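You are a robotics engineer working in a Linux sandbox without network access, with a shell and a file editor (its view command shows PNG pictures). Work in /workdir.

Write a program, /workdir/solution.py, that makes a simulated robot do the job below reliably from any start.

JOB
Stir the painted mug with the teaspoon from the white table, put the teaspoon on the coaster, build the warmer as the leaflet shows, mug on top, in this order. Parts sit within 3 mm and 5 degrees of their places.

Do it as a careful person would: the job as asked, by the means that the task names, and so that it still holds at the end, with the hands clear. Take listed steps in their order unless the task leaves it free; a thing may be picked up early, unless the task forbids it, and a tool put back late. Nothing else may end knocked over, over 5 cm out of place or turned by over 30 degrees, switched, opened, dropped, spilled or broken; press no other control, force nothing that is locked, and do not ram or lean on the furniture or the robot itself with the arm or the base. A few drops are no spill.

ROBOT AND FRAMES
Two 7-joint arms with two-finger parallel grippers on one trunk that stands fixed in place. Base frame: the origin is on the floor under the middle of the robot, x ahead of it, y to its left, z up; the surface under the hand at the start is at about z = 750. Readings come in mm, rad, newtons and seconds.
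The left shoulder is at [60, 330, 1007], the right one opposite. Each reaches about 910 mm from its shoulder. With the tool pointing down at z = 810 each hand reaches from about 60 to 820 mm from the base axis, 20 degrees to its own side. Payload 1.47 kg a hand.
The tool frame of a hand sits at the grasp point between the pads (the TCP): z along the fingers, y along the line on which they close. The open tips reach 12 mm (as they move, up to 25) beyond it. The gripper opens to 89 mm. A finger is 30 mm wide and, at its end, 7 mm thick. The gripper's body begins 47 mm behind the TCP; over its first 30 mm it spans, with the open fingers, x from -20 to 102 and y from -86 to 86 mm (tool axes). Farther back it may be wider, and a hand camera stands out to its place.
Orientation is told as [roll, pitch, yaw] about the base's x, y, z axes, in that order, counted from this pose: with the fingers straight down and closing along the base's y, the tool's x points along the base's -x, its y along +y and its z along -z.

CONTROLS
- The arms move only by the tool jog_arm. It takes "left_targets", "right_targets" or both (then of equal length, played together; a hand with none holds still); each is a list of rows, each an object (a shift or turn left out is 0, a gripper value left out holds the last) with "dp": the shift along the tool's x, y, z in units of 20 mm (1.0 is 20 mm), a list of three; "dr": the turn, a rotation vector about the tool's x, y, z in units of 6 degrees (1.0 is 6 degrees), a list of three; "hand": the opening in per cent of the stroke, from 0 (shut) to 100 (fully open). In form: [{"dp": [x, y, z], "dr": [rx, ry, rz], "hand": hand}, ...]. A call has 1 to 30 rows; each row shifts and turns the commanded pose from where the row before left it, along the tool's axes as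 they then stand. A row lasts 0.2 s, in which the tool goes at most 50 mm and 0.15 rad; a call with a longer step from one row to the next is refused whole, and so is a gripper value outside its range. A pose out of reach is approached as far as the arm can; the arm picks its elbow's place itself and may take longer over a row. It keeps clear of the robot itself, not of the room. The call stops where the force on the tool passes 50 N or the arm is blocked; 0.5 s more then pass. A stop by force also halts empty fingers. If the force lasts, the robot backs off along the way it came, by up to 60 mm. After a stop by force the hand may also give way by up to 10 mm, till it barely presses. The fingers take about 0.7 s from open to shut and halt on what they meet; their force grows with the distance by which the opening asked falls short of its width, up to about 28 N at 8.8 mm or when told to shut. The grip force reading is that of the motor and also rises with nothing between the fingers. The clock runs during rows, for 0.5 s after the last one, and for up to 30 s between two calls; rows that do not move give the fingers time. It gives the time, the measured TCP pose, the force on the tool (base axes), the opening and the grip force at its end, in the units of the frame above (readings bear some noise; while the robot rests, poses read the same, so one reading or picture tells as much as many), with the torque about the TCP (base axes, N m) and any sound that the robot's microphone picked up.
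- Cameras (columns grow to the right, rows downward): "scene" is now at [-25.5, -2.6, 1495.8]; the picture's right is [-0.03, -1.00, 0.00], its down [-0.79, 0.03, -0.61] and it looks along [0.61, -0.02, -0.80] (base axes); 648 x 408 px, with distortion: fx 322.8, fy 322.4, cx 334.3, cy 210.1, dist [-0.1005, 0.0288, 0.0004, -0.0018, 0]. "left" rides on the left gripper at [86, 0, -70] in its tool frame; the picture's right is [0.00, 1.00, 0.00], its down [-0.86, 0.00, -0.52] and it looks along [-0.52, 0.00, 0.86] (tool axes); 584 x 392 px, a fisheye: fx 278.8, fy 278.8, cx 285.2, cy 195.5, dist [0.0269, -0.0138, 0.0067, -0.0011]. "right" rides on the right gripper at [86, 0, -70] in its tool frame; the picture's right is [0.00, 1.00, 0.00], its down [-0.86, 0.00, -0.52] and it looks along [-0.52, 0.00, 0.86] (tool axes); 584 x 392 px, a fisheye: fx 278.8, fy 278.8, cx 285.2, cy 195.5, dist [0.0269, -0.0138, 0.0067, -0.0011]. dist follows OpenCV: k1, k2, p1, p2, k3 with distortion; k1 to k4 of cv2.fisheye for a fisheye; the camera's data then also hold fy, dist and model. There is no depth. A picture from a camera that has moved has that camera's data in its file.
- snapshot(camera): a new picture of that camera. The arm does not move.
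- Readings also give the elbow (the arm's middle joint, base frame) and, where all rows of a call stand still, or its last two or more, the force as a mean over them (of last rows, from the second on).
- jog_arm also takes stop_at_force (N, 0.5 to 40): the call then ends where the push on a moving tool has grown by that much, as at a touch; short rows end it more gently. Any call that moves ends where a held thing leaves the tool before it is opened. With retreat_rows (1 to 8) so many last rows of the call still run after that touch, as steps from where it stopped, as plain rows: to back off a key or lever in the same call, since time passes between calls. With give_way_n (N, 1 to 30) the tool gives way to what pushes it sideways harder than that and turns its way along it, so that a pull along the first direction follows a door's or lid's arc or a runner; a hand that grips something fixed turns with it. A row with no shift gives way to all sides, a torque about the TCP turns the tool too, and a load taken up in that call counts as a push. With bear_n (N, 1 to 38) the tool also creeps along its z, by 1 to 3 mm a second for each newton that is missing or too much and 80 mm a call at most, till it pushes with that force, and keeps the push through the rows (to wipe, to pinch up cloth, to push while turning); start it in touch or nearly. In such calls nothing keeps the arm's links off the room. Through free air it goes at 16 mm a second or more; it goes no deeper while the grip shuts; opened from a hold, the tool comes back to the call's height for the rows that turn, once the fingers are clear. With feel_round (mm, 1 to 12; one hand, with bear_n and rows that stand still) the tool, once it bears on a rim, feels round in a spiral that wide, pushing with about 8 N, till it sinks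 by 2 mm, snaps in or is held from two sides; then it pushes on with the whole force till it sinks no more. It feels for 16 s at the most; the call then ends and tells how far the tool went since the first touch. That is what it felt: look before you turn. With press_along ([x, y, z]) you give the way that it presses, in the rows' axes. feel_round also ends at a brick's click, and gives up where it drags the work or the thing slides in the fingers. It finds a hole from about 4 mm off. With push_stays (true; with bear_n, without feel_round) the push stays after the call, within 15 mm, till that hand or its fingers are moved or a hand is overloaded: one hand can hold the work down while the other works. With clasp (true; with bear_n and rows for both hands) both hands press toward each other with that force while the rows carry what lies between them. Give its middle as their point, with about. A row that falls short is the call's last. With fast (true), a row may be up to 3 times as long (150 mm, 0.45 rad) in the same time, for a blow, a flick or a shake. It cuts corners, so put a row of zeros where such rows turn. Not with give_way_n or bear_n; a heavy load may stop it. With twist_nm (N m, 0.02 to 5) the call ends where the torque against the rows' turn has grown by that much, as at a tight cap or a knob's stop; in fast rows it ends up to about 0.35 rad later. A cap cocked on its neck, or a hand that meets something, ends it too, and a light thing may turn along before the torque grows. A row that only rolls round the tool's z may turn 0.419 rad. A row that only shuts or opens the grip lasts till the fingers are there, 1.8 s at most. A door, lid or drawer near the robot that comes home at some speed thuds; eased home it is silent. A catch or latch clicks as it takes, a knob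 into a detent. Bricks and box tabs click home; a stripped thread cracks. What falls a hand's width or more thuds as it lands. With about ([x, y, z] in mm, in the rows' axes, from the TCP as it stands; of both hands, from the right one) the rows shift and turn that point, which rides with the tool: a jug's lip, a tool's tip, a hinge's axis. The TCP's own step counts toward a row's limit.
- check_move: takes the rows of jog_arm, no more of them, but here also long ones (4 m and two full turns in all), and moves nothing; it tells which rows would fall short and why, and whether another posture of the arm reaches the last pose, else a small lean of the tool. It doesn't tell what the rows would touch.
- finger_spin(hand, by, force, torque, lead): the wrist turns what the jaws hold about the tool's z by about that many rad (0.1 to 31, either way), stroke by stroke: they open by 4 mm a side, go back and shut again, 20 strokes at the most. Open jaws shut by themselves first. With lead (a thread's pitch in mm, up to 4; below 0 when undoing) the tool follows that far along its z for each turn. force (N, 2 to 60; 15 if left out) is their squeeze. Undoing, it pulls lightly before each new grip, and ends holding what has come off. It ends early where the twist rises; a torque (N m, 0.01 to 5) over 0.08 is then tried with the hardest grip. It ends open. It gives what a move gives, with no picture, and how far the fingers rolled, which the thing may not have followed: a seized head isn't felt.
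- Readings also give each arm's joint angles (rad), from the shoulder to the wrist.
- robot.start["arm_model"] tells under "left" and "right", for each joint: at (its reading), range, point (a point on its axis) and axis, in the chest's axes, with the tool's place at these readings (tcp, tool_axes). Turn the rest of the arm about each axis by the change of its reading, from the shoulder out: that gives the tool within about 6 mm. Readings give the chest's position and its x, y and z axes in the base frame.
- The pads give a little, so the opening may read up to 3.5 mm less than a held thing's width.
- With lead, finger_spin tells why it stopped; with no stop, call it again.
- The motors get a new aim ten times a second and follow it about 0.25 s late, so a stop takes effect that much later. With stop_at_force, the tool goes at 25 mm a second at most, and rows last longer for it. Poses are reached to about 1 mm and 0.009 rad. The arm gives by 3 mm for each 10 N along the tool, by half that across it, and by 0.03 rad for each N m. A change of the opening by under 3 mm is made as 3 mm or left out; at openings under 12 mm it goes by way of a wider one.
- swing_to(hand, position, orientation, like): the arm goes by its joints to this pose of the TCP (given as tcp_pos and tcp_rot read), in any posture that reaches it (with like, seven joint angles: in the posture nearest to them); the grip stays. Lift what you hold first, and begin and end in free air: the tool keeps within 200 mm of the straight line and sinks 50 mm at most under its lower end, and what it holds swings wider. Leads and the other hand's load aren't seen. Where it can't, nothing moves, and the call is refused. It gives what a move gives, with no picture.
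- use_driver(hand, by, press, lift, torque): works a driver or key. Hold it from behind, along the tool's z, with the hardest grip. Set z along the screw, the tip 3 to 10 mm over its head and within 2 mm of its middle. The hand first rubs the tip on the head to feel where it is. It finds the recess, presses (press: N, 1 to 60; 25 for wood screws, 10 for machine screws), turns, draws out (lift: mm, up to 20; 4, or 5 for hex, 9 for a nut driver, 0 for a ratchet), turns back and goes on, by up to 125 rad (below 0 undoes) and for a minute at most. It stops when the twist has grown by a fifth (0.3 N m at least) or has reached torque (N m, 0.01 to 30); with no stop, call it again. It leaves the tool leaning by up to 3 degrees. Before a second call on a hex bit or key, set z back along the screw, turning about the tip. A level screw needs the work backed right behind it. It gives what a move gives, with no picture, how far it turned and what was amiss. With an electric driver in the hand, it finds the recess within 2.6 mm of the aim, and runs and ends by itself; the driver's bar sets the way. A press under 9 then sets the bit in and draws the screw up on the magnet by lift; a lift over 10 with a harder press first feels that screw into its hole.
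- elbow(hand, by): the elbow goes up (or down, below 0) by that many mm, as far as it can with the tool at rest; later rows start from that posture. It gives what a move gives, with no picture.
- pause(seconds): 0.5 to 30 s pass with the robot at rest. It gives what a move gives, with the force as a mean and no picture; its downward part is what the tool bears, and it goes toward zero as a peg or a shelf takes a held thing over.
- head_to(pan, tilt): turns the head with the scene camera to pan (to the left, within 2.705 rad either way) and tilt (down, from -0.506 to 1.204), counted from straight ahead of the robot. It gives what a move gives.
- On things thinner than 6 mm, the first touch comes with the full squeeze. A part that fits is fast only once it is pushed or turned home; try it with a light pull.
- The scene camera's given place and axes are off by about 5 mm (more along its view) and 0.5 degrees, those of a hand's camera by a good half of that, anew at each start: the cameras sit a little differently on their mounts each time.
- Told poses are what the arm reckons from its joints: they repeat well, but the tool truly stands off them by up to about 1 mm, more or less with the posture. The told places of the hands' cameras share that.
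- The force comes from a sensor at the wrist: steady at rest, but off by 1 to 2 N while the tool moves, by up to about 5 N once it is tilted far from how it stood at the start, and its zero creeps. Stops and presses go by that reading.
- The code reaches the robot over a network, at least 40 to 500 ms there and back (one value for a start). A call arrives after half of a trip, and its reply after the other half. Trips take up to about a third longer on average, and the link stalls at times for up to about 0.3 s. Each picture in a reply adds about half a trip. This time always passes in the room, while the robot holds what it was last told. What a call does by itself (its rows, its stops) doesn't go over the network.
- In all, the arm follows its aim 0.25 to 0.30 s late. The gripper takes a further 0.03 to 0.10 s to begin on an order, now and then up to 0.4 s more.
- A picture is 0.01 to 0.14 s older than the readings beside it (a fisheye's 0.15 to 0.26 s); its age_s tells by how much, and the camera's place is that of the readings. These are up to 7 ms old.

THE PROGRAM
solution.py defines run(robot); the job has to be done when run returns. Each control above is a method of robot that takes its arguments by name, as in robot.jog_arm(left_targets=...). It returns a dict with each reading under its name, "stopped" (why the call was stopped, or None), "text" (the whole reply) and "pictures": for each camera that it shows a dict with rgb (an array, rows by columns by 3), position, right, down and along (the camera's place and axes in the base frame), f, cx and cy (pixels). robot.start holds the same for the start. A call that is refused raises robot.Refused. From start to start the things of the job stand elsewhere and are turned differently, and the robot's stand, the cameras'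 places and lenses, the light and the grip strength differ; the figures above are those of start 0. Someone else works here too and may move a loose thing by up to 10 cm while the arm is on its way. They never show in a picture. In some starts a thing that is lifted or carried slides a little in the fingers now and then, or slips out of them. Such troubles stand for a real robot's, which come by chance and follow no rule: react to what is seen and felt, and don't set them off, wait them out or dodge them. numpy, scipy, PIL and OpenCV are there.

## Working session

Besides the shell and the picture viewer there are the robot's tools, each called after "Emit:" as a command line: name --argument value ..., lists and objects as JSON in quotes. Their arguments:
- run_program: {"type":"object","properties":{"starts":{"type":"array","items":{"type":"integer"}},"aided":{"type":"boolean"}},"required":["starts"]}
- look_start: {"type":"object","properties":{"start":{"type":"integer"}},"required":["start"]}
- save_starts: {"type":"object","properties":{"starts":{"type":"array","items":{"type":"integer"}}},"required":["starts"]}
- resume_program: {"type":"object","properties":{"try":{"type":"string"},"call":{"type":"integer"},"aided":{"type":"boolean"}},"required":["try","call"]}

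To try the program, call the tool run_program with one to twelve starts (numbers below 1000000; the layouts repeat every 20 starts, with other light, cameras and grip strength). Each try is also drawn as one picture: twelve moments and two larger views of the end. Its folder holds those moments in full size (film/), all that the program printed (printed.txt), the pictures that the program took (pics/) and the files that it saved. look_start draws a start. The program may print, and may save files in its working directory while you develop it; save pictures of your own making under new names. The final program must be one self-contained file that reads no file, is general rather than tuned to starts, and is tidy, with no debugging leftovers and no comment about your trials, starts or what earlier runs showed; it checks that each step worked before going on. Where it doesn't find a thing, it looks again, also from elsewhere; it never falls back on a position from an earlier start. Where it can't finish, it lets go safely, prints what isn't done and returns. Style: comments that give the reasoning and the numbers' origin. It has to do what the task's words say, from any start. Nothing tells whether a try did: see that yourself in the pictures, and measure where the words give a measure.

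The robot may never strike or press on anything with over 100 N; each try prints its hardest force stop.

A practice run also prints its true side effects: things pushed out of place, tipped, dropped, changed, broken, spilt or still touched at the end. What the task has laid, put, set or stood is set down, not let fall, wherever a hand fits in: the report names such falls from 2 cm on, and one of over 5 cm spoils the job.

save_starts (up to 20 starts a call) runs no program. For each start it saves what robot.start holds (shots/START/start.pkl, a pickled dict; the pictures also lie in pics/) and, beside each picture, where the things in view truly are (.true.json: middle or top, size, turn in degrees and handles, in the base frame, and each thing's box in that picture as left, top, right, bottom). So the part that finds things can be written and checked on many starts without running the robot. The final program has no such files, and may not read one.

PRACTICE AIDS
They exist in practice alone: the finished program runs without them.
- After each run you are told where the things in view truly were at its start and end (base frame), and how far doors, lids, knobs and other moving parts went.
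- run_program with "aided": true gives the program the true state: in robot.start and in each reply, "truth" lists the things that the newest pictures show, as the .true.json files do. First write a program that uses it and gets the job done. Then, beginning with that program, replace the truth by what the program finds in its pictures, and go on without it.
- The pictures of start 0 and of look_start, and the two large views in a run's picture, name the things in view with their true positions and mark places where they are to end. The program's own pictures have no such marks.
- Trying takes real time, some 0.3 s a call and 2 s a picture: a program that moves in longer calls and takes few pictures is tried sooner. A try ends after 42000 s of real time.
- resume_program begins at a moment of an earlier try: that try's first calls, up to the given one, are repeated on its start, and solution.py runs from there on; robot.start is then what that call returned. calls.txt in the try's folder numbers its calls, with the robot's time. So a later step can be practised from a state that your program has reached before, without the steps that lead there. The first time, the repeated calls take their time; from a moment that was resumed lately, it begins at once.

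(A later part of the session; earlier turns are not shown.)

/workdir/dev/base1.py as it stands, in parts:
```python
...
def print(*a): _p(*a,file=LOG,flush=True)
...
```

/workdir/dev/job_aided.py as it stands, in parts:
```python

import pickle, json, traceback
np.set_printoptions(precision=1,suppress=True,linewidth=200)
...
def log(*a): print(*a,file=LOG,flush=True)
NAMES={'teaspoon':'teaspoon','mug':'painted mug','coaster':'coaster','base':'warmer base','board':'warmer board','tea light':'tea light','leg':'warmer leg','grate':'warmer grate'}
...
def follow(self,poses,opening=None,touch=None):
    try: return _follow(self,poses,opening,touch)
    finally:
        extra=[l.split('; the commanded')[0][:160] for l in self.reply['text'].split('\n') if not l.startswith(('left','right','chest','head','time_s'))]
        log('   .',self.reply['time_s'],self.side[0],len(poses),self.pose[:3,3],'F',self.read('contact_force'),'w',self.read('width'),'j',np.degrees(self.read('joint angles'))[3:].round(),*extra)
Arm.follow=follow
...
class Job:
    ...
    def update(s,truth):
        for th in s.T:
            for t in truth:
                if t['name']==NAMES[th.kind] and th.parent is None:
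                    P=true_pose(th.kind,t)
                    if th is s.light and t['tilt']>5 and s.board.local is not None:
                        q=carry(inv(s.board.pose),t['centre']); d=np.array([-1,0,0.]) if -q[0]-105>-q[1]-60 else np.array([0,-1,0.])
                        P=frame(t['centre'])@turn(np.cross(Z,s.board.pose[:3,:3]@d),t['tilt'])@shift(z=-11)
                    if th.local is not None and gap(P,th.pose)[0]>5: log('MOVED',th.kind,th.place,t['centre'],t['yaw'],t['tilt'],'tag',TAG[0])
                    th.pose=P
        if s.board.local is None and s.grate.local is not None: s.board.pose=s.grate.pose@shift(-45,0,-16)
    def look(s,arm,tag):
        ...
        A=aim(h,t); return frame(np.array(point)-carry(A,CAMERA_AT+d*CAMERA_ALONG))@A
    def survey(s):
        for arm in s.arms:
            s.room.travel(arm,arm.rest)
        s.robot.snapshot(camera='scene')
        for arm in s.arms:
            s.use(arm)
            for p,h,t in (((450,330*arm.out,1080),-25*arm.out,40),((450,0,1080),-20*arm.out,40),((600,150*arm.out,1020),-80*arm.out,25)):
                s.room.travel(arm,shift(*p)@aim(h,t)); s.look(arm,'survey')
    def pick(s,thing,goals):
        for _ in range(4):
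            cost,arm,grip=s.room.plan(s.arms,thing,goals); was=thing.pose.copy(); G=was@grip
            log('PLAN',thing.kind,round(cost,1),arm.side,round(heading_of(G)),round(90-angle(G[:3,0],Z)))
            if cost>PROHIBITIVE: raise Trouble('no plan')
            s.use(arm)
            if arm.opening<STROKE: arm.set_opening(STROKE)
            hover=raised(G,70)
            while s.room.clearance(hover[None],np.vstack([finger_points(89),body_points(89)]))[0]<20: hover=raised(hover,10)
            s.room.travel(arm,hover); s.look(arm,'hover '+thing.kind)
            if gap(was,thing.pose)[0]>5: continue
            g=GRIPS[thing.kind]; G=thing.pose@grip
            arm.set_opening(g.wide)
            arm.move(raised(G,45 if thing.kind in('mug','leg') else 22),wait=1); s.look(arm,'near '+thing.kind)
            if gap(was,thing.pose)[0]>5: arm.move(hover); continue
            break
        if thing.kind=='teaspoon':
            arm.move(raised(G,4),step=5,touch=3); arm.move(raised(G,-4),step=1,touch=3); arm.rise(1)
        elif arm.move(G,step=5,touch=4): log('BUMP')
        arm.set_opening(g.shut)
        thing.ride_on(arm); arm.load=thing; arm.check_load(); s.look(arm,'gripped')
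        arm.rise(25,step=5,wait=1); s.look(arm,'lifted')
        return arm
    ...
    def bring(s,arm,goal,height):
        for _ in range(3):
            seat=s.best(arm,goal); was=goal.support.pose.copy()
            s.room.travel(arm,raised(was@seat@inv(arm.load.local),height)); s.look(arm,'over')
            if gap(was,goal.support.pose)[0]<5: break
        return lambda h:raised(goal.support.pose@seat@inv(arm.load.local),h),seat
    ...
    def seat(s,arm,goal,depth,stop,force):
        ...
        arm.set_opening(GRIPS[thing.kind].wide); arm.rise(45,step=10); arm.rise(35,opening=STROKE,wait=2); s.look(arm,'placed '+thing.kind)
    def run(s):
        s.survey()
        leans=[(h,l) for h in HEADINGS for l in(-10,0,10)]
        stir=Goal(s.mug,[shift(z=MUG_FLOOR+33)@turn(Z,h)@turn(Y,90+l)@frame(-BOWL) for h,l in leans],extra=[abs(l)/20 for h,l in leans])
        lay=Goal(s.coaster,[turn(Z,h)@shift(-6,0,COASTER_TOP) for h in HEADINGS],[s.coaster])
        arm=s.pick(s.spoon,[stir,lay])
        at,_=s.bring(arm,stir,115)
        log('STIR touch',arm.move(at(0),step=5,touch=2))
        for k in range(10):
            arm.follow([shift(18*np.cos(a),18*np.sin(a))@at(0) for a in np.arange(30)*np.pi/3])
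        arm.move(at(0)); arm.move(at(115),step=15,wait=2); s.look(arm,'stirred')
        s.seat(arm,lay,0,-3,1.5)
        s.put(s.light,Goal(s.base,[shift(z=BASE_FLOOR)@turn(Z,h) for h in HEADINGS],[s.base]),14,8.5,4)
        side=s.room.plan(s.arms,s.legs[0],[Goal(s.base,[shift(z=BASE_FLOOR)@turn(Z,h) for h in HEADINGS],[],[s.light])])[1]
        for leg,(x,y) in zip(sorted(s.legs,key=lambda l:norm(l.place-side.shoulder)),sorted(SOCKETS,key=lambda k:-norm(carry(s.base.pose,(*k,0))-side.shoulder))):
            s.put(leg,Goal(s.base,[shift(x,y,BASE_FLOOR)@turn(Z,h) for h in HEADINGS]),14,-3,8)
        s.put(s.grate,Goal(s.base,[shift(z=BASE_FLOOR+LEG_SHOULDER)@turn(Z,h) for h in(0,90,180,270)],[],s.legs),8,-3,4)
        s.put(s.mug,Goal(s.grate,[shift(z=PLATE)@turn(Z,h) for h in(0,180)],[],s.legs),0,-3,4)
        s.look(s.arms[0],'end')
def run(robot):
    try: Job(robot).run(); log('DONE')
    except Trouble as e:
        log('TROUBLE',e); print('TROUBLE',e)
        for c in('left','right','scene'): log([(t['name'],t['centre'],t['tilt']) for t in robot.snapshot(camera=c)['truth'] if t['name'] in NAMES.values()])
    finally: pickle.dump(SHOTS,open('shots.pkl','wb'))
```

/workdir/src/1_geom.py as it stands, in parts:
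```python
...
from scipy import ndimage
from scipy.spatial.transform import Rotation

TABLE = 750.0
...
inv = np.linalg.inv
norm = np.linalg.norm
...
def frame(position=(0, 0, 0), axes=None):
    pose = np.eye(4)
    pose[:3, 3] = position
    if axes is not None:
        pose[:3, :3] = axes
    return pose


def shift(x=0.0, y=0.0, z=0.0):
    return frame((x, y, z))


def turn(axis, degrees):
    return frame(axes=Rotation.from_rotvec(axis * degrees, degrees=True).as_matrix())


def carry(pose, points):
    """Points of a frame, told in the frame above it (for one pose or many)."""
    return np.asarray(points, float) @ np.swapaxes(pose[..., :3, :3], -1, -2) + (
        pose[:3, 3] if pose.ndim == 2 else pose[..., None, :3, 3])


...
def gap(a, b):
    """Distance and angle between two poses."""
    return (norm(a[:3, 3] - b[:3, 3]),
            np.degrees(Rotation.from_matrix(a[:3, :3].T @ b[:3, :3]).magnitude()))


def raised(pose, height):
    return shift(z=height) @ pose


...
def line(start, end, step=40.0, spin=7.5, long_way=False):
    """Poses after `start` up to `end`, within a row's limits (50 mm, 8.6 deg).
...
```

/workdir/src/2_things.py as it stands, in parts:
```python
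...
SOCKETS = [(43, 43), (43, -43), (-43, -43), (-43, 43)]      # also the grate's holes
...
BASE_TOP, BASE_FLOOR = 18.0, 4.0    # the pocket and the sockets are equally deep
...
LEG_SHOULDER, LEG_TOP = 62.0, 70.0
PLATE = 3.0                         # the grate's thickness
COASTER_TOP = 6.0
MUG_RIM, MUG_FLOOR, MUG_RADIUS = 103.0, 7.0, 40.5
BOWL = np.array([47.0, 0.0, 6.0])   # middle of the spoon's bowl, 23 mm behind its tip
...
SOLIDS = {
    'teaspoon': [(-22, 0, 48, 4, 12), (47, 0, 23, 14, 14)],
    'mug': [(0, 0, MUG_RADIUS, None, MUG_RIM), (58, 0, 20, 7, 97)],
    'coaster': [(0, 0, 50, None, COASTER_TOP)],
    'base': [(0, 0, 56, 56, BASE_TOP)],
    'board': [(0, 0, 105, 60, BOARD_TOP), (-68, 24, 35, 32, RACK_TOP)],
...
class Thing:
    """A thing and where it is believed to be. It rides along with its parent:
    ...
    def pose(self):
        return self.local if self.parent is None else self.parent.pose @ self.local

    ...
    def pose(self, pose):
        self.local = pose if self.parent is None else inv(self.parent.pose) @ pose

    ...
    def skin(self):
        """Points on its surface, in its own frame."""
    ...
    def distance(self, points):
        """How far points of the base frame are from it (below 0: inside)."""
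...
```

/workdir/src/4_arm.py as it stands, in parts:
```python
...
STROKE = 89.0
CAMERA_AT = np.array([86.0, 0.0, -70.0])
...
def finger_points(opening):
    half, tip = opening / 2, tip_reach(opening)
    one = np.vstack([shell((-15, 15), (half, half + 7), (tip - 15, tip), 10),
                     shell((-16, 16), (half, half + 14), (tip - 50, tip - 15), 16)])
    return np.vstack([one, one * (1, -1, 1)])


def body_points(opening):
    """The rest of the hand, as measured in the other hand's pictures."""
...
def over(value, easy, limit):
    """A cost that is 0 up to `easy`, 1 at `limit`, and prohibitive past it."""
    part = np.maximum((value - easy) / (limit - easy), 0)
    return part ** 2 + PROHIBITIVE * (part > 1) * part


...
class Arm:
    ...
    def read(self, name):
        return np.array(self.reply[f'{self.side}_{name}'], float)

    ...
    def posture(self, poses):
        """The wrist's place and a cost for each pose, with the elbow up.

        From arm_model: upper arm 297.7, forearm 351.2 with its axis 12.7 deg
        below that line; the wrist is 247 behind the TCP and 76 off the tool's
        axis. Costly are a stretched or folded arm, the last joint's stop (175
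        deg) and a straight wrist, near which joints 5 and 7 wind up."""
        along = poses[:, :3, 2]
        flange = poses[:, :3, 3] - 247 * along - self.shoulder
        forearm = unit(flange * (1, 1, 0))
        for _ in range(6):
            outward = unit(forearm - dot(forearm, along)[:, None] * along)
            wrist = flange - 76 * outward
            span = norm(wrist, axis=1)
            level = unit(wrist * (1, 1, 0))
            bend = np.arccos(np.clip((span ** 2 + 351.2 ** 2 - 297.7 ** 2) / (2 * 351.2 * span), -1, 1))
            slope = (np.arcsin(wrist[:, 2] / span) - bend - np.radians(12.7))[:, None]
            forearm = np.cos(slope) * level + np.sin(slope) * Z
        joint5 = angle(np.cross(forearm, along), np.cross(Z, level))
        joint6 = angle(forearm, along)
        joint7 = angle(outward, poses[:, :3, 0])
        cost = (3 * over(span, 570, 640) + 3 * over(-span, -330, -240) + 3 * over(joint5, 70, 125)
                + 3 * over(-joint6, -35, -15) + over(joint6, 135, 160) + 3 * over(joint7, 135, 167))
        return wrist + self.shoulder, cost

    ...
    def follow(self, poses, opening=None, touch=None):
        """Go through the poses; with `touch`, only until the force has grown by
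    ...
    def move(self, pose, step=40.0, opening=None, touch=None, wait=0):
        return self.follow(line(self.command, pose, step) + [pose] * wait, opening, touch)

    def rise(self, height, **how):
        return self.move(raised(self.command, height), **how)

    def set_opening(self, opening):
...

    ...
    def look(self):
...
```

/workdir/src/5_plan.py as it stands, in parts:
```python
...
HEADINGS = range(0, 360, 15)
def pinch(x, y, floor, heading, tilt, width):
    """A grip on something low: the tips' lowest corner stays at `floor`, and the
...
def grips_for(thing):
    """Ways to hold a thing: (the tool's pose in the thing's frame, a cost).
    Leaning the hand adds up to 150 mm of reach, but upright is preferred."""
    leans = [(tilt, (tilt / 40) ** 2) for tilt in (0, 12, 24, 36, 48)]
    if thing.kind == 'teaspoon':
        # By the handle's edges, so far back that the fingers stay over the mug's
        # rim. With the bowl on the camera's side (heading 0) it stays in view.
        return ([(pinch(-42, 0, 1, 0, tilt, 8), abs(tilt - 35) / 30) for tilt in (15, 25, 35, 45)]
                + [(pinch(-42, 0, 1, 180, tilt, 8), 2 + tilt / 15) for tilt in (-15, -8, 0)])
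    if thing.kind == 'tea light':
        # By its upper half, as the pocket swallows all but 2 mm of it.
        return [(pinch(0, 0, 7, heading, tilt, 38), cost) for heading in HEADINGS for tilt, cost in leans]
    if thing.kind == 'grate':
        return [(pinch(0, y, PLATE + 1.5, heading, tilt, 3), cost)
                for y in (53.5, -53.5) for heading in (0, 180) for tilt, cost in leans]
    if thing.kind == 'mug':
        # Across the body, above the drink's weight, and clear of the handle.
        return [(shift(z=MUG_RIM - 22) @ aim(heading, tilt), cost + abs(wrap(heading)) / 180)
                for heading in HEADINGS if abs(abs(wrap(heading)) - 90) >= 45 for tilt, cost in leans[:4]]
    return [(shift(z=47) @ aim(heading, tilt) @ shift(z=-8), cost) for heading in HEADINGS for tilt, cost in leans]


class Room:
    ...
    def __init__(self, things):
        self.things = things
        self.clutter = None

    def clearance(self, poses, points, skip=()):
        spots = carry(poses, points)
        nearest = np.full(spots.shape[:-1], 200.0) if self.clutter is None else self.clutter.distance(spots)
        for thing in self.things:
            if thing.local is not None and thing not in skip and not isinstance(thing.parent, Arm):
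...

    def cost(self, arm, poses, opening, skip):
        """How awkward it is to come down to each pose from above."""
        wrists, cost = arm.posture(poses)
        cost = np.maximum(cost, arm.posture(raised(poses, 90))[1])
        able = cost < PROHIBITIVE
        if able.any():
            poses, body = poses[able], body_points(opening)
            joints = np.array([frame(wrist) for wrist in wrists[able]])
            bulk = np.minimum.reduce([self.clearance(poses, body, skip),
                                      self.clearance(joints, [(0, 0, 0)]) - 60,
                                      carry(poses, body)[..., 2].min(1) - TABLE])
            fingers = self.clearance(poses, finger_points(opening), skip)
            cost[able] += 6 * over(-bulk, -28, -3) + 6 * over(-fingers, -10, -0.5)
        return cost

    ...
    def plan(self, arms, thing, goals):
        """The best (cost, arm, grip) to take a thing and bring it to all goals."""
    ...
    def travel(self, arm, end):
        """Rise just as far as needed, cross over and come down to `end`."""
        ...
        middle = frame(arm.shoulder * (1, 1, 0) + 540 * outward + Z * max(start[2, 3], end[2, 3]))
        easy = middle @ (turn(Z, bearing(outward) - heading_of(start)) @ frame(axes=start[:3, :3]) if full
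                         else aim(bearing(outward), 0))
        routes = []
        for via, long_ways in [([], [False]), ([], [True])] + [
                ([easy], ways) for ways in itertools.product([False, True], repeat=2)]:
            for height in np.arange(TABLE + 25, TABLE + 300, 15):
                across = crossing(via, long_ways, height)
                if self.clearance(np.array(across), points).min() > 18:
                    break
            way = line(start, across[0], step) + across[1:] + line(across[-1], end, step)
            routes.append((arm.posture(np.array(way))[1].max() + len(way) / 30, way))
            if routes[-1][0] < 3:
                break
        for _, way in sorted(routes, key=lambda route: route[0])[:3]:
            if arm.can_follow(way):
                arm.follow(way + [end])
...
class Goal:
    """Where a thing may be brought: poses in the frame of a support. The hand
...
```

View /workdir/view/a.png

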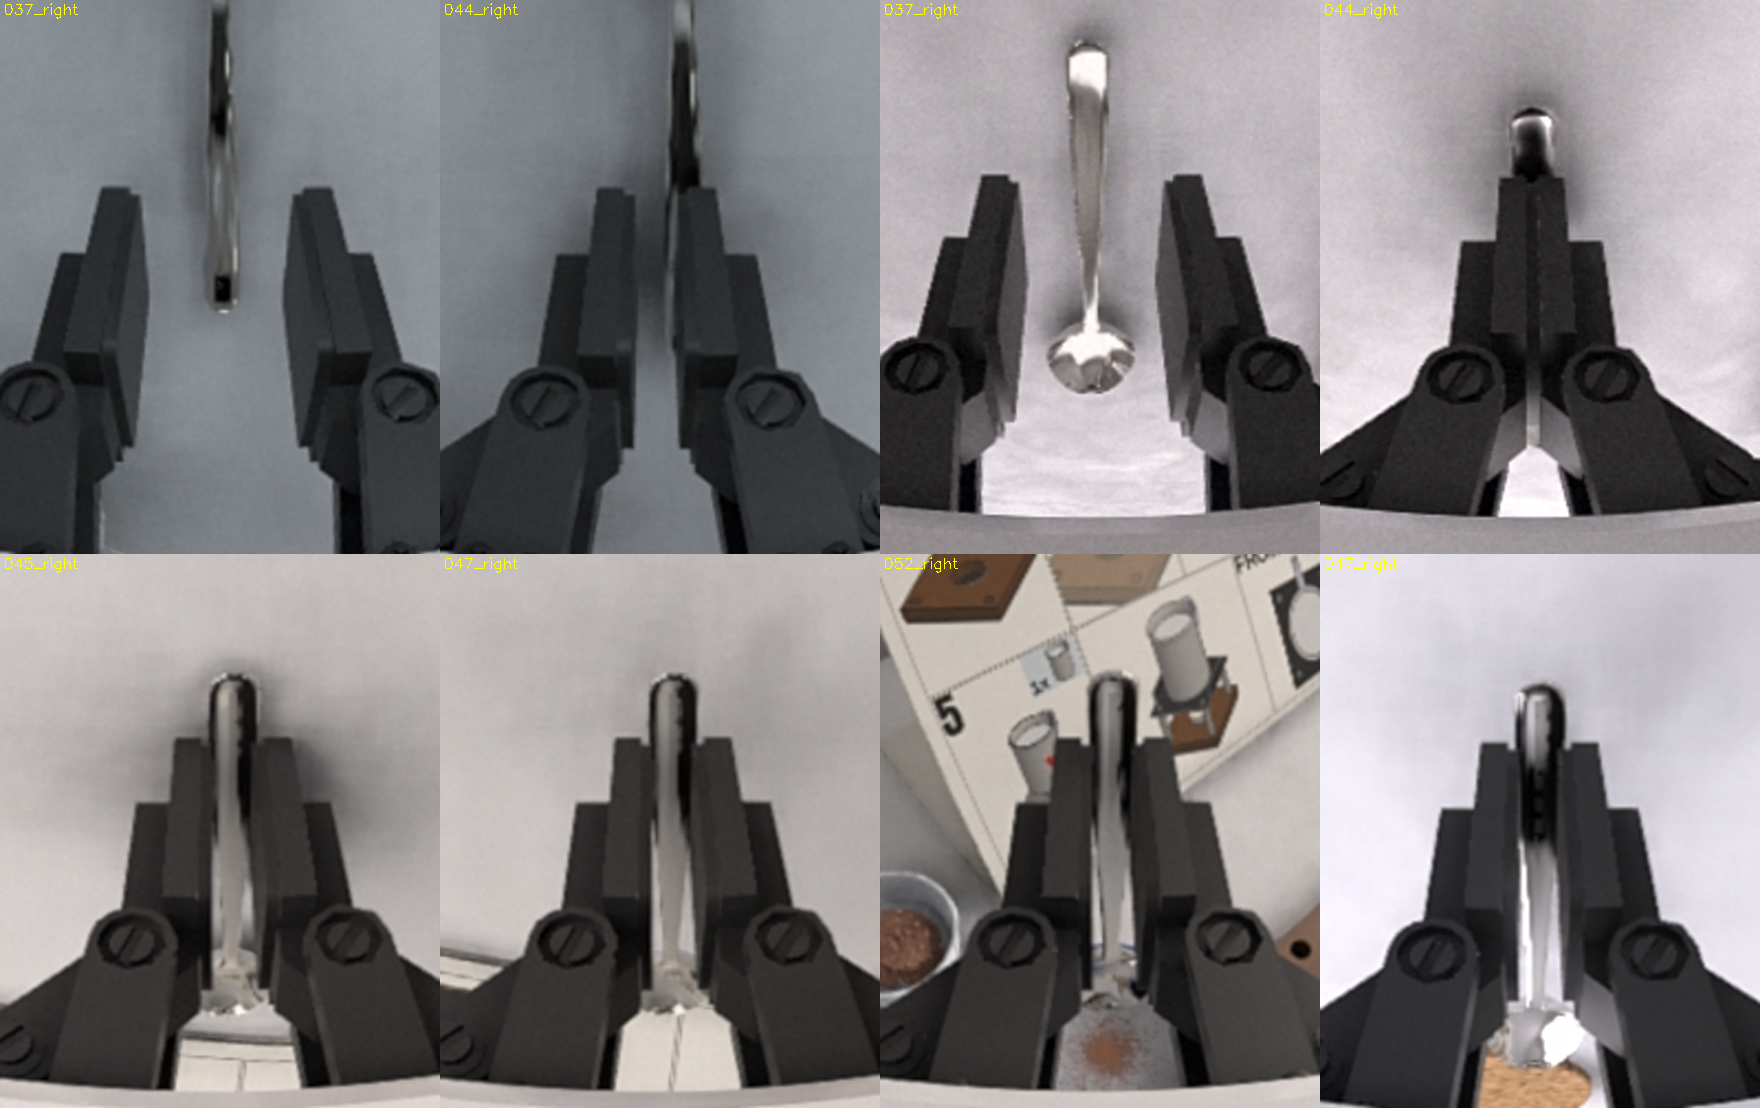

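```bash
cd /workdir
python3 - <<'E'
import re
p='src/5_plan.py'; s=open(p).read()
a=s.index("        # By the handle's edges"); b=s.index("    if thing.kind == 'tea light':")
s=s[:a]+"""        # By the handle's edges. Its end lies too flat for the pads, which stop short
        # of the tips; from 38 mm behind the middle on it is 5 to 9 mm off the table.
        return [(pinch(-23 - min(tilt, 24) / 4, 0, 0.5, heading, tilt * way, 8), cost)
                for heading, way in ((0, 1), (180, -1)) for tilt, cost in leans]
"""+s[b:]
open(p,'w').write(s)
p='src/4_arm.py'; s=open(p).read()
s=s.replace("3 * over(joint7, 135, 167))","3 * over(joint7, 135, 167)\n                + 3 * over(-wrist[:, 0], -200, -110))")
open(p,'w').write(s)
p='dev/job_aided.py'; s=open(p).read()
s=s.replace("import pickle, json, traceback","import pickle, json, traceback, time\nT0=time.time()")
s=s.replace("log('   .',self.reply['time_s'],","log('   .',round(time.time()-T0),self.reply['time_s'],")
s=s.replace("'F',self.read('contact_force'),","'F',self.read('contact_force'),'T',self.read('torque').tolist(),")
s=s.replace("arm.move(raised(G,-4),step=1,touch=3); arm.rise(1)","arm.move(raised(G,-5),step=1,touch=3); arm.rise(0.3)")
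# look poses
s=s.replace("            s.room.travel(arm,hover); s.look(arm,'hover '+thing.kind)\n","            s.room.travel(arm,s.aside(arm,hover,thing)); s.look(arm,'hover '+thing.kind)\n")
s=s.replace("            arm.set_opening(g.wide)\n","            arm.move(hover,opening=g.wide)\n")
s=s.replace("    def survey(s):","""    def aside(s,arm,pose,thing):
        d=pose[:3,:3]@(-0.28,0,0.96); c=carry(pose,CAMERA_AT); t=thing.place+Z*SOLIDS[thing.kind][0][4]/2
        off=t-(c+d*(t[2]-c[2])/d[2])
        for k in(1,.7,.4,0):
            P=frame(off*k)@pose
            pts=np.vstack([finger_points(arm.opening),body_points(arm.opening)]+([carry(arm.load.local,arm.load.skin())] if arm.load else []))
            if arm.posture(P[None])[1][0]<8 and carry(P,pts)[:,0].max()<780 and s.room.clearance(np.array(line(pose,P,10)),pts).min()>10: break
        return P
    def survey(s):""")
s=s.replace("            s.room.travel(arm,raised(was@seat@inv(arm.load.local),height)); s.look(arm,'over')\n","""            P=raised(was@seat@inv(arm.load.local),height)
            s.room.travel(arm,P if goal.support is s.mug else s.aside(arm,P,goal.support)); s.look(arm,'over'); arm.move(P,step=15)
""")
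a=s.index("    def run(s):"); b=s.index("def run(robot):")
s=s[:a]+'''    def attempt(s,f,*a):
        try: f(*a); return True
        except Trouble as e:
            log('TROUBLE',e); print('TROUBLE',e)
            arm=max(s.arms,key=lambda a:gap(a.command,a.rest)[0])
            s.robot.pause(seconds=1.5)
            if arm.load is not None: raise
            arm.rise(70,opening=STROKE,wait=2); v=s.look(arm,'dropped')
            log([(t['name'],t['centre'],t['yaw'],t['tilt']) for t in v.truth if t['name'] in NAMES.values()])
    def do_spoon(s):
        leans=[(h,l) for h in HEADINGS for l in(0,10)]
        stir=Goal(s.mug,[shift(z=MUG_FLOOR+50)@turn(Z,h)@turn(Y,90-l)@frame(-BOWL) for h,l in leans])
        lay=Goal(s.coaster,[turn(Z,h)@shift(-6,0,COASTER_TOP) for h in HEADINGS],[s.coaster])
        arm=s.pick(s.spoon,[stir,lay])
        at,_=s.bring(arm,stir,100)
        arm.follow([shift(18*np.cos(a),18*np.sin(a))@at(100) for a in np.arange(30)*np.pi/3])
        arm.move(at(100),step=15,wait=2); s.look(arm,'stirred')
        s.seat(arm,lay,0,-3,1.5)
    def run(s):
        s.survey()
        s.attempt(s.do_spoon)
        s.attempt(s.put,s.light,Goal(s.base,[shift(z=BASE_FLOOR)@turn(Z,h) for h in HEADINGS],[s.base]),14,8.5,4)
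        side=s.room.plan(s.arms,s.legs[0],[Goal(s.base,[shift(z=BASE_FLOOR)@turn(Z,h) for h in HEADINGS],[],[s.light])])[1]
        ok=True
        for leg,(x,y) in zip(sorted(s.legs,key=lambda l:norm(l.place-side.shoulder)),sorted(SOCKETS,key=lambda k:-norm(carry(s.base.pose,(*k,0))-side.shoulder))):
            ok=s.attempt(s.put,leg,Goal(s.base,[shift(x,y,BASE_FLOOR)@turn(Z,h) for h in HEADINGS]),14,-3,8) and ok
        if ok and s.attempt(s.put,s.grate,Goal(s.base,[shift(z=BASE_FLOOR+LEG_SHOULDER)@turn(Z,h) for h in(0,90,180,270)],[],s.legs),8,-3,4):
            s.attempt(s.put,s.mug,Goal(s.grate,[shift(z=PLATE)@turn(Z,h) for h in(0,180)],[],s.legs),0,-3,4)
'''+s[b:]
open(p,'w').write(s)
p='dev/plantest.py'; s=open(p).read()
s=s.replace("for l in(-10,0,10)]","for l in(0,10)]").replace("MUG_FLOOR+33","MUG_FLOOR+50").replace("90+l","90-l").replace(",extra=[abs(l)/20 for h,l in leans]","")
open(p,'w').write(s)
E
cat src/1_geom.py src/2_things.py src/4_arm.py src/5_plan.py dev/job_aided.py > solution.py && python3 dev/plantest.py && python3 -c "
import sys; sys.path.insert(0,'/workdir'); import os; os.chdir('/tmp')
from solution import *
sp=Thing('teaspoon')
for g,c in grips_for(sp):
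    f=carry(g,finger_points(8)); lo=f[f[:,2].argmin()]
    T=shift(z=MUG_FLOOR+50)@turn(Y,80)@frame(-BOWL)@g
    print(lo, f[:,0].max(), 'stir tool z axis',T[:3,2].round(2).tolist(), carry(T,finger_points(8))[:,2].min())
"
```

```text
0 teasp 1r 44/0 | tea l 1l -97/12 | leg 2l -75/36 | leg 1l 30/12 | leg 0l -105/12 | leg 0l 0/0 | grate 0l 0/0 | mug 0r -6/24 0s
1 teasp 1r -73/12 | tea l 2r -42/40 | leg 2l 75/24 | leg 0l 75/12 | leg 0l 0/0 | leg 0l 75/12 | grate 0l 0/0 | mug 0l -149/12 0s
2 teasp 2l 16/24 | tea l 0l 88/12 | leg 2l -75/36 | leg 0l 0/0 | leg 0l 60/0 | leg 0l 0/0 | grate 0l 0/0 | mug 0l 88/0 0s
3 teasp 1r 1/0 | tea l 2r 84/12 | leg 2r 69/24 | leg 1r 69/24 | leg 1l 24/12 | leg 1l 54/24 | grate 1l -6/12 | mug 0r 12/12 0s
4 teasp 1r 134/0 | tea l 0r 90/12 | leg 3r 75/24 | leg 0r 15/12 | leg 0r 75/12 | leg 0r 45/12 | grate 0r 0/24 | mug 0r -107/0 0s
5 teasp 1r 15/12 | tea l 0r -76/-9 | leg 2r 75/24 | leg 0r 0/24 | leg 1r 75/24 | leg 1r 60/24 | grate 3r 0/48 | mug 1r -25/24 0s
6 teasp 1r 77/0 | tea l 1l 78/36 | leg 2l -75/36 | leg 0r 0/12 | leg 0l -90/24 | leg 0l 45/12 | grate 0r 0/24 | mug 0r 133/0 0s
7 teasp 2r -118/0 | tea l 1r -62/17 | leg 2r 75/24 | leg 0r 15/24 | leg 1r 75/24 | leg 1l 60/24 | grate 1r 0/36 | mug 0r 149/0 0s
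8 teasp 1l 53/36 | tea l 0l 79/12 | leg 2l -75/36 | leg 1l 0/0 | leg 0l -105/12 | leg 0l 0/0 | grate 0l 0/0 | mug 0l -25/12 0s
9 teasp 1r 103/36 | tea l 0r 90/12 | leg 3r 75/12 | leg 0r 0/12 | leg 0r 75/12 | leg 0r 15/12 | grate 0r 0/12 | mug 0r 164/0 0s
10 teasp 1r -94/12 | tea l 0r 90/12 | leg 3r 75/24 | leg 0r 15/12 | leg 0r 75/12 | leg 0r 45/12 | grate 0r 0/24 | mug 0r -16/0 0s
11 teasp 3r 1/0 | tea l 1l -90/1 | leg 2l -75/36 | leg 2l 30/12 | leg 0l -105/12 | leg 0l 0/0 | grate 0l 0/12 | mug 0l -72/24 0s
12 teasp 1r 116/-12 | tea l 3l 90/12 | leg 2l -75/36 | leg 1l 30/12 | leg 0l -105/12 | leg 0l 0/0 | grate 0l 0/12 | mug 1r 0/24 0s
13 teasp 1r -10/0 | tea l 0r 90/24 | leg 2r 75/24 | leg 0r 0/24 | leg 1r 75/24 | leg 1r 60/24 | grate 1r 0/36 | mug 0r -71/12 0s
14 teasp 1r 86/36 | tea l 2l 89/24 | leg 5l -76/36 | leg 2r 14/36 | leg 2l -91/24 | leg 0l 44/24 | grate 3l -1/24 | mug 2r 66/36 0s
15 teasp 1r 13/0 | tea l 1l 75/12 | leg 2l -75/36 | leg 1l 30/12 | leg 0l -105/12 | leg 0l 0/0 | grate 0l 0/12 | mug 0r -37/12 0s
16 teasp 3r 85/-12 | tea l 0l 90/12 | leg 4l 90/24 | leg 0l 30/12 | leg 0l 90/12 | leg 0l 0/0 | grate 0l 0/12 | mug 1l 64/24 0s
17 teasp 1r 15/-12 | tea l 2r -32/33 | leg 2r 75/36 | leg 2r 15/36 | leg 2r 75/36 | leg 1l 60/24 | grate 5l 0/24 | mug 2l -91/36 0s
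18 teasp 1l -92/-12 | tea l 0r 43/26 | leg 2l 75/24 | leg 0l 90/0 | leg 0l 0/0 | leg 0l 0/0 | grate 0l 0/0 | mug 0l -92/0 1s
19 teasp 2l -112/24 | tea l 0r 28/30 | leg 2l 75/36 | leg 0l 75/12 | leg 0l 0/0 | leg 0l 0/0 | grate 0l 0/0 | mug 0r 126/0 1s
[-38.   -4.    0.5] -7.0 stir tool z axis [-0.98, 0.0, -0.17] 110.20936143850334
[-35.4  -4.    0.5] -6.008942433017371 stir tool z axis [-0.93, 0.0, -0.37] 109.33165709662983
[-32.7  -4.    0.5] -5.306571812764613 stir tool z axis [-0.83, 0.0, -0.56] 109.67572478334662
[-30.5  -4.    0.5] -6.2022023893739515 stir tool z axis [-0.69, 0.0, -0.72] 111.50091155081452
[-29.4  -4.    0.5] -9.373169758237502 stir tool z axis [-0.53, 0.0, -0.85] 115.4330420032203
[-8.   4.   0.5] -6.9999999999999964 stir tool z axis [-0.98, 0.0, -0.17] 110.20936143850332
[-35.4   4.    0.5] -6.008942433017371 stir tool z axis [-0.93, -0.0, -0.37] 109.33165709662983
[-32.7   4.    0.5] -5.306571812764609 stir tool z axis [-0.83, -0.0, -0.56] 109.67572478334662
[-30.5   4.    0.5] -6.202202389373948 stir tool z axis [-0.69, -0.0, -0.72] 111.50091155081452
[-29.4   4.    0.5] -9.373169758237502 stir tool z axis [-0.53, -0.0, -0.85] 115.4330420032203
```

```bash
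cd /workdir && python3 - <<'E'
import json,numpy as np,collections
rel=collections.defaultdict(list)
for n in range(20):
    T={}
    for c in('scene','left','right'):
        for t in json.load(open(f'shots/{n}/pics/000_{c}.true.json'))['things']: T[t['name']]=t
    g=T.get('warmer grate')
    if not g: continue
    a=np.radians(g['yaw']+90); R=np.array([[np.cos(a),-np.sin(a)],[np.sin(a),np.cos(a)]])
    for k,t in T.items():
        if 'centre' in t and k!='warmer leg': rel[k].append((np.array(t['centre'][:2])-g['centre'][:2])@R); rel[k+' size']=t.get('size')
for k,v in rel.items():
    if 'size' not in k: v=np.array(v); print(k,len(v),v.min(0).round(),v.max(0).round(),rel[k+' size'])
E
python3 - <<'E'
p='/workdir/src/5_plan.py'; s=open(p).read()
s=s.replace("""        self.clutter = None

    def clearance(self, poses, points, skip=()):
        spots = carry(poses, points)
        nearest = np.full(spots.shape[:-1], 200.0) if self.clutter is None else self.clutter.distance(spots)
""","""        self.ground = np.array([(x, y) for x in (-100, 300) for y in (-780, 780)], float)
        self.fence = None

    def claim(self, thing):
        \"\"\"Widen the work area, which spans from the robot to the job's things.\"\"\"
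        hull = ConvexHull(np.vstack([self.ground, carry(thing.pose, thing.skin())[:, :2]]))
        self.ground, self.fence = hull.points[hull.vertices], hull.equations

    def surroundings(self, poses, points):
        \"\"\"Clearance from what stands round the work area. The jars and the leaflet
        (265 high, leaning back) are taken as one steep bank all round it.\"\"\"
        spots = carry(poses, points)
        outside = (spots[..., :2] @ self.fence[:, :2].T + self.fence[:, 2]).max(-1)
        height = spots[..., 2] - TABLE
        return np.maximum(12 + height / 4 - outside, height - 275).min(-1)

    def clearance(self, poses, points, skip=()):
        spots = carry(poses, points)
        nearest = np.full(spots.shape[:-1], 200.0)
""")
s=s.replace("self.clearance(poses, body, skip),\n","self.clearance(poses, body, skip), self.surroundings(poses, body),\n")
s=s.replace("if self.clearance(np.array(across), points).min() > 18:","""if (self.clearance(np.array(across), points).min() > 18
                        and self.surroundings(np.array(across), points).min() > 0):""")
open(p,'w').write(s)
p='/workdir/src/1_geom.py'; s=open(p).read()
s=s.replace("from scipy.spatial.transform","from scipy.spatial import ConvexHull\nfrom scipy.spatial.transform")
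open(p,'w').write(s)
p='/workdir/dev/job_aided.py'; s=open(p).read()
s=s.replace("                    th.pose=P\n","                    th.pose=P; s.room.claim(th)\n")
s=s.replace("carry(P,pts)[:,0].max()<780","s.room.surroundings(P,pts)>5")
open(p,'w').write(s)
E
cd /workdir; cat src/1_geom.py src/2_things.py src/4_arm.py src/5_plan.py dev/job_aided.py > solution.py && python3 dev/plantest.py
```

```text
teaspoon 20 [-297. -485.] [ -21. -129.] [140.0, 29.0, 14.0]
painted mug 20 [-251. -235.] [ -5. 153.] [118.0, 81.0, 103.0]
coaster 20 [-238. -580.] [  -1. -154.] [100.0, 100.0, 6.0]
warmer base 20 [-109. -371.] [  -0. -260.] [112.0, 112.0, 18.0]
tea light 20 [-158.  -68.] [-96. -32.] [38.0, 38.0, 22.0]
warmer grate 20 [0. 0.] [0. 0.] [110.0, 110.0, 19.0]
warmer board 5 [-45.   0.] [-45.   0.] [120.0, 210.0, 24.0]
lid 3 [ 60. 120.] [225. 135.] [61.0, 61.0, 15.0]
carob jar 1 [ 60. 120.] [ 60. 120.] [72.0, 72.0, 103.0]
small dish 1 [ 100. -115.] [ 100. -115.] [85.0, 85.0, 26.0]
0 teasp 1r 44/0 | tea l 1l -97/12 | leg 2l -75/36 | leg 2l 75/24 | leg 0l -105/12 | leg 0l 0/0 | grate 3l 0/12 | mug 0r 9/12 0s
1 teasp 1r -73/12 | tea l 2r -42/40 | leg 2l 75/24 | leg 1l 90/36 | leg 0l 0/0 | leg 0l 75/12 | grate 2r 0/36 | mug 0l -149/12 1s
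2 teasp 2l 16/24 | tea l 0l 88/12 | leg 2l -75/36 | leg 0l 0/0 | leg 0l 60/0 | leg 0l 0/0 | grate 4r 0/48 | mug 0l 118/0 0s
3 teasp 2r 1/0 | tea l 2r 84/12 | leg 2r 69/24 | leg 3r 69/36 | leg 1l 24/12 | leg 1l 54/24 | grate 6l -6/12 | mug 0r 12/12 0s
4 teasp 1r 134/0 | tea l 0r 90/12 | leg 3r 90/48 | leg 0r 15/12 | leg 0r 75/12 | leg 0r 45/12 | grate 0r 0/24 | mug 0r -107/0 0s
5 teasp 1r 15/12 | tea l 0r -76/-9 | leg 2r 75/24 | leg 0r 0/24 | leg 1r 75/24 | leg 1r 60/24 | grate 3r 0/48 | mug 1r -25/24 0s
6 teasp 1r 77/-12 | tea l 1l 78/36 | leg 3l -75/36 | leg 2l 30/36 | leg 0l -90/24 | leg 0l 45/12 | grate 0r 0/24 | mug 0r 133/0 0s
7 teasp 2r -118/0 | tea l 1r -62/17 | leg 3r 90/36 | leg 0r 15/24 | leg 1r 75/24 | leg 1l 60/24 | grate 1r 0/36 | mug 0r 149/0 0s
8 teasp 1l 53/36 | tea l 0l 79/12 | leg 2l -75/36 | leg 1l 30/12 | leg 0l -105/12 | leg 0l 0/0 | grate 5l 0/12 | mug 0l -40/12 0s
9 teasp 1r 103/36 | tea l 0r 90/12 | leg 3r 90/48 | leg 0r 0/12 | leg 0r 75/12 | leg 0r 15/12 | grate 1r 0/36 | mug 0r 164/0 0s
10 teasp 1r -94/12 | tea l 0r 90/12 | leg 3r 90/48 | leg 2r -15/36 | leg 0r 75/12 | leg 0r 45/12 | grate 0r 0/24 | mug 0r -16/0 0s
11 teasp 6r -179/0 | tea l 1l -90/1 | leg 2l -75/36 | leg 2l 30/12 | leg 0l -105/12 | leg 0l 0/0 | grate 4l 0/24 | mug 0l -72/24 0s
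12 teasp 1r -64/12 | tea l 3l 90/12 | leg 2l -75/36 | leg 2r 15/36 | leg 0l -105/12 | leg 0l 0/0 | grate 3l 0/12 | mug 1r 0/24 0s
13 teasp 1r -10/0 | tea l 0r 90/24 | leg 3r 90/36 | leg 0r 0/24 | leg 1r 75/24 | leg 1r 60/24 | grate 1r 0/36 | mug 0r -71/12 0s
14 teasp 1r 86/36 | tea l 2l 89/24 | leg 5l -76/36 | leg 2r 14/36 | leg 2l -91/24 | leg 0l 44/24 | grate 3l -1/24 | mug 2r 66/36 0s
15 teasp 2r 13/0 | tea l 1l 75/12 | leg 2l -75/36 | leg 1l 30/12 | leg 0l -105/12 | leg 0l 0/0 | grate 5l 0/12 | mug 0r 8/12 0s
16 teasp 3r 85/-12 | tea l 0l 90/12 | leg 4l 90/24 | leg 0r 15/24 | leg 0l 90/12 | leg 0l 0/0 | grate 2r 0/36 | mug 1l 64/24 0s
17 teasp 1r 15/-12 | tea l 2r -32/33 | leg 3r 90/48 | leg 2r 15/36 | leg 3r 75/36 | leg 1l 60/24 | grate 5l 0/24 | mug 2l -91/36 0s
18 teasp 1l -92/-24 | tea l 0r 43/26 | leg 2l 75/24 | leg 0l 75/12 | leg 0l 0/0 | leg 0l 0/0 | grate 3l 0/12 | mug 0l -92/0 0s
19 teasp 4l -112/24 | tea l 0r 28/30 | leg 2l 75/36 | leg 0l 75/12 | leg 0l 0/0 | leg 0l 0/0 | grate 5l 0/12 | mug 0r 126/0 0s
```

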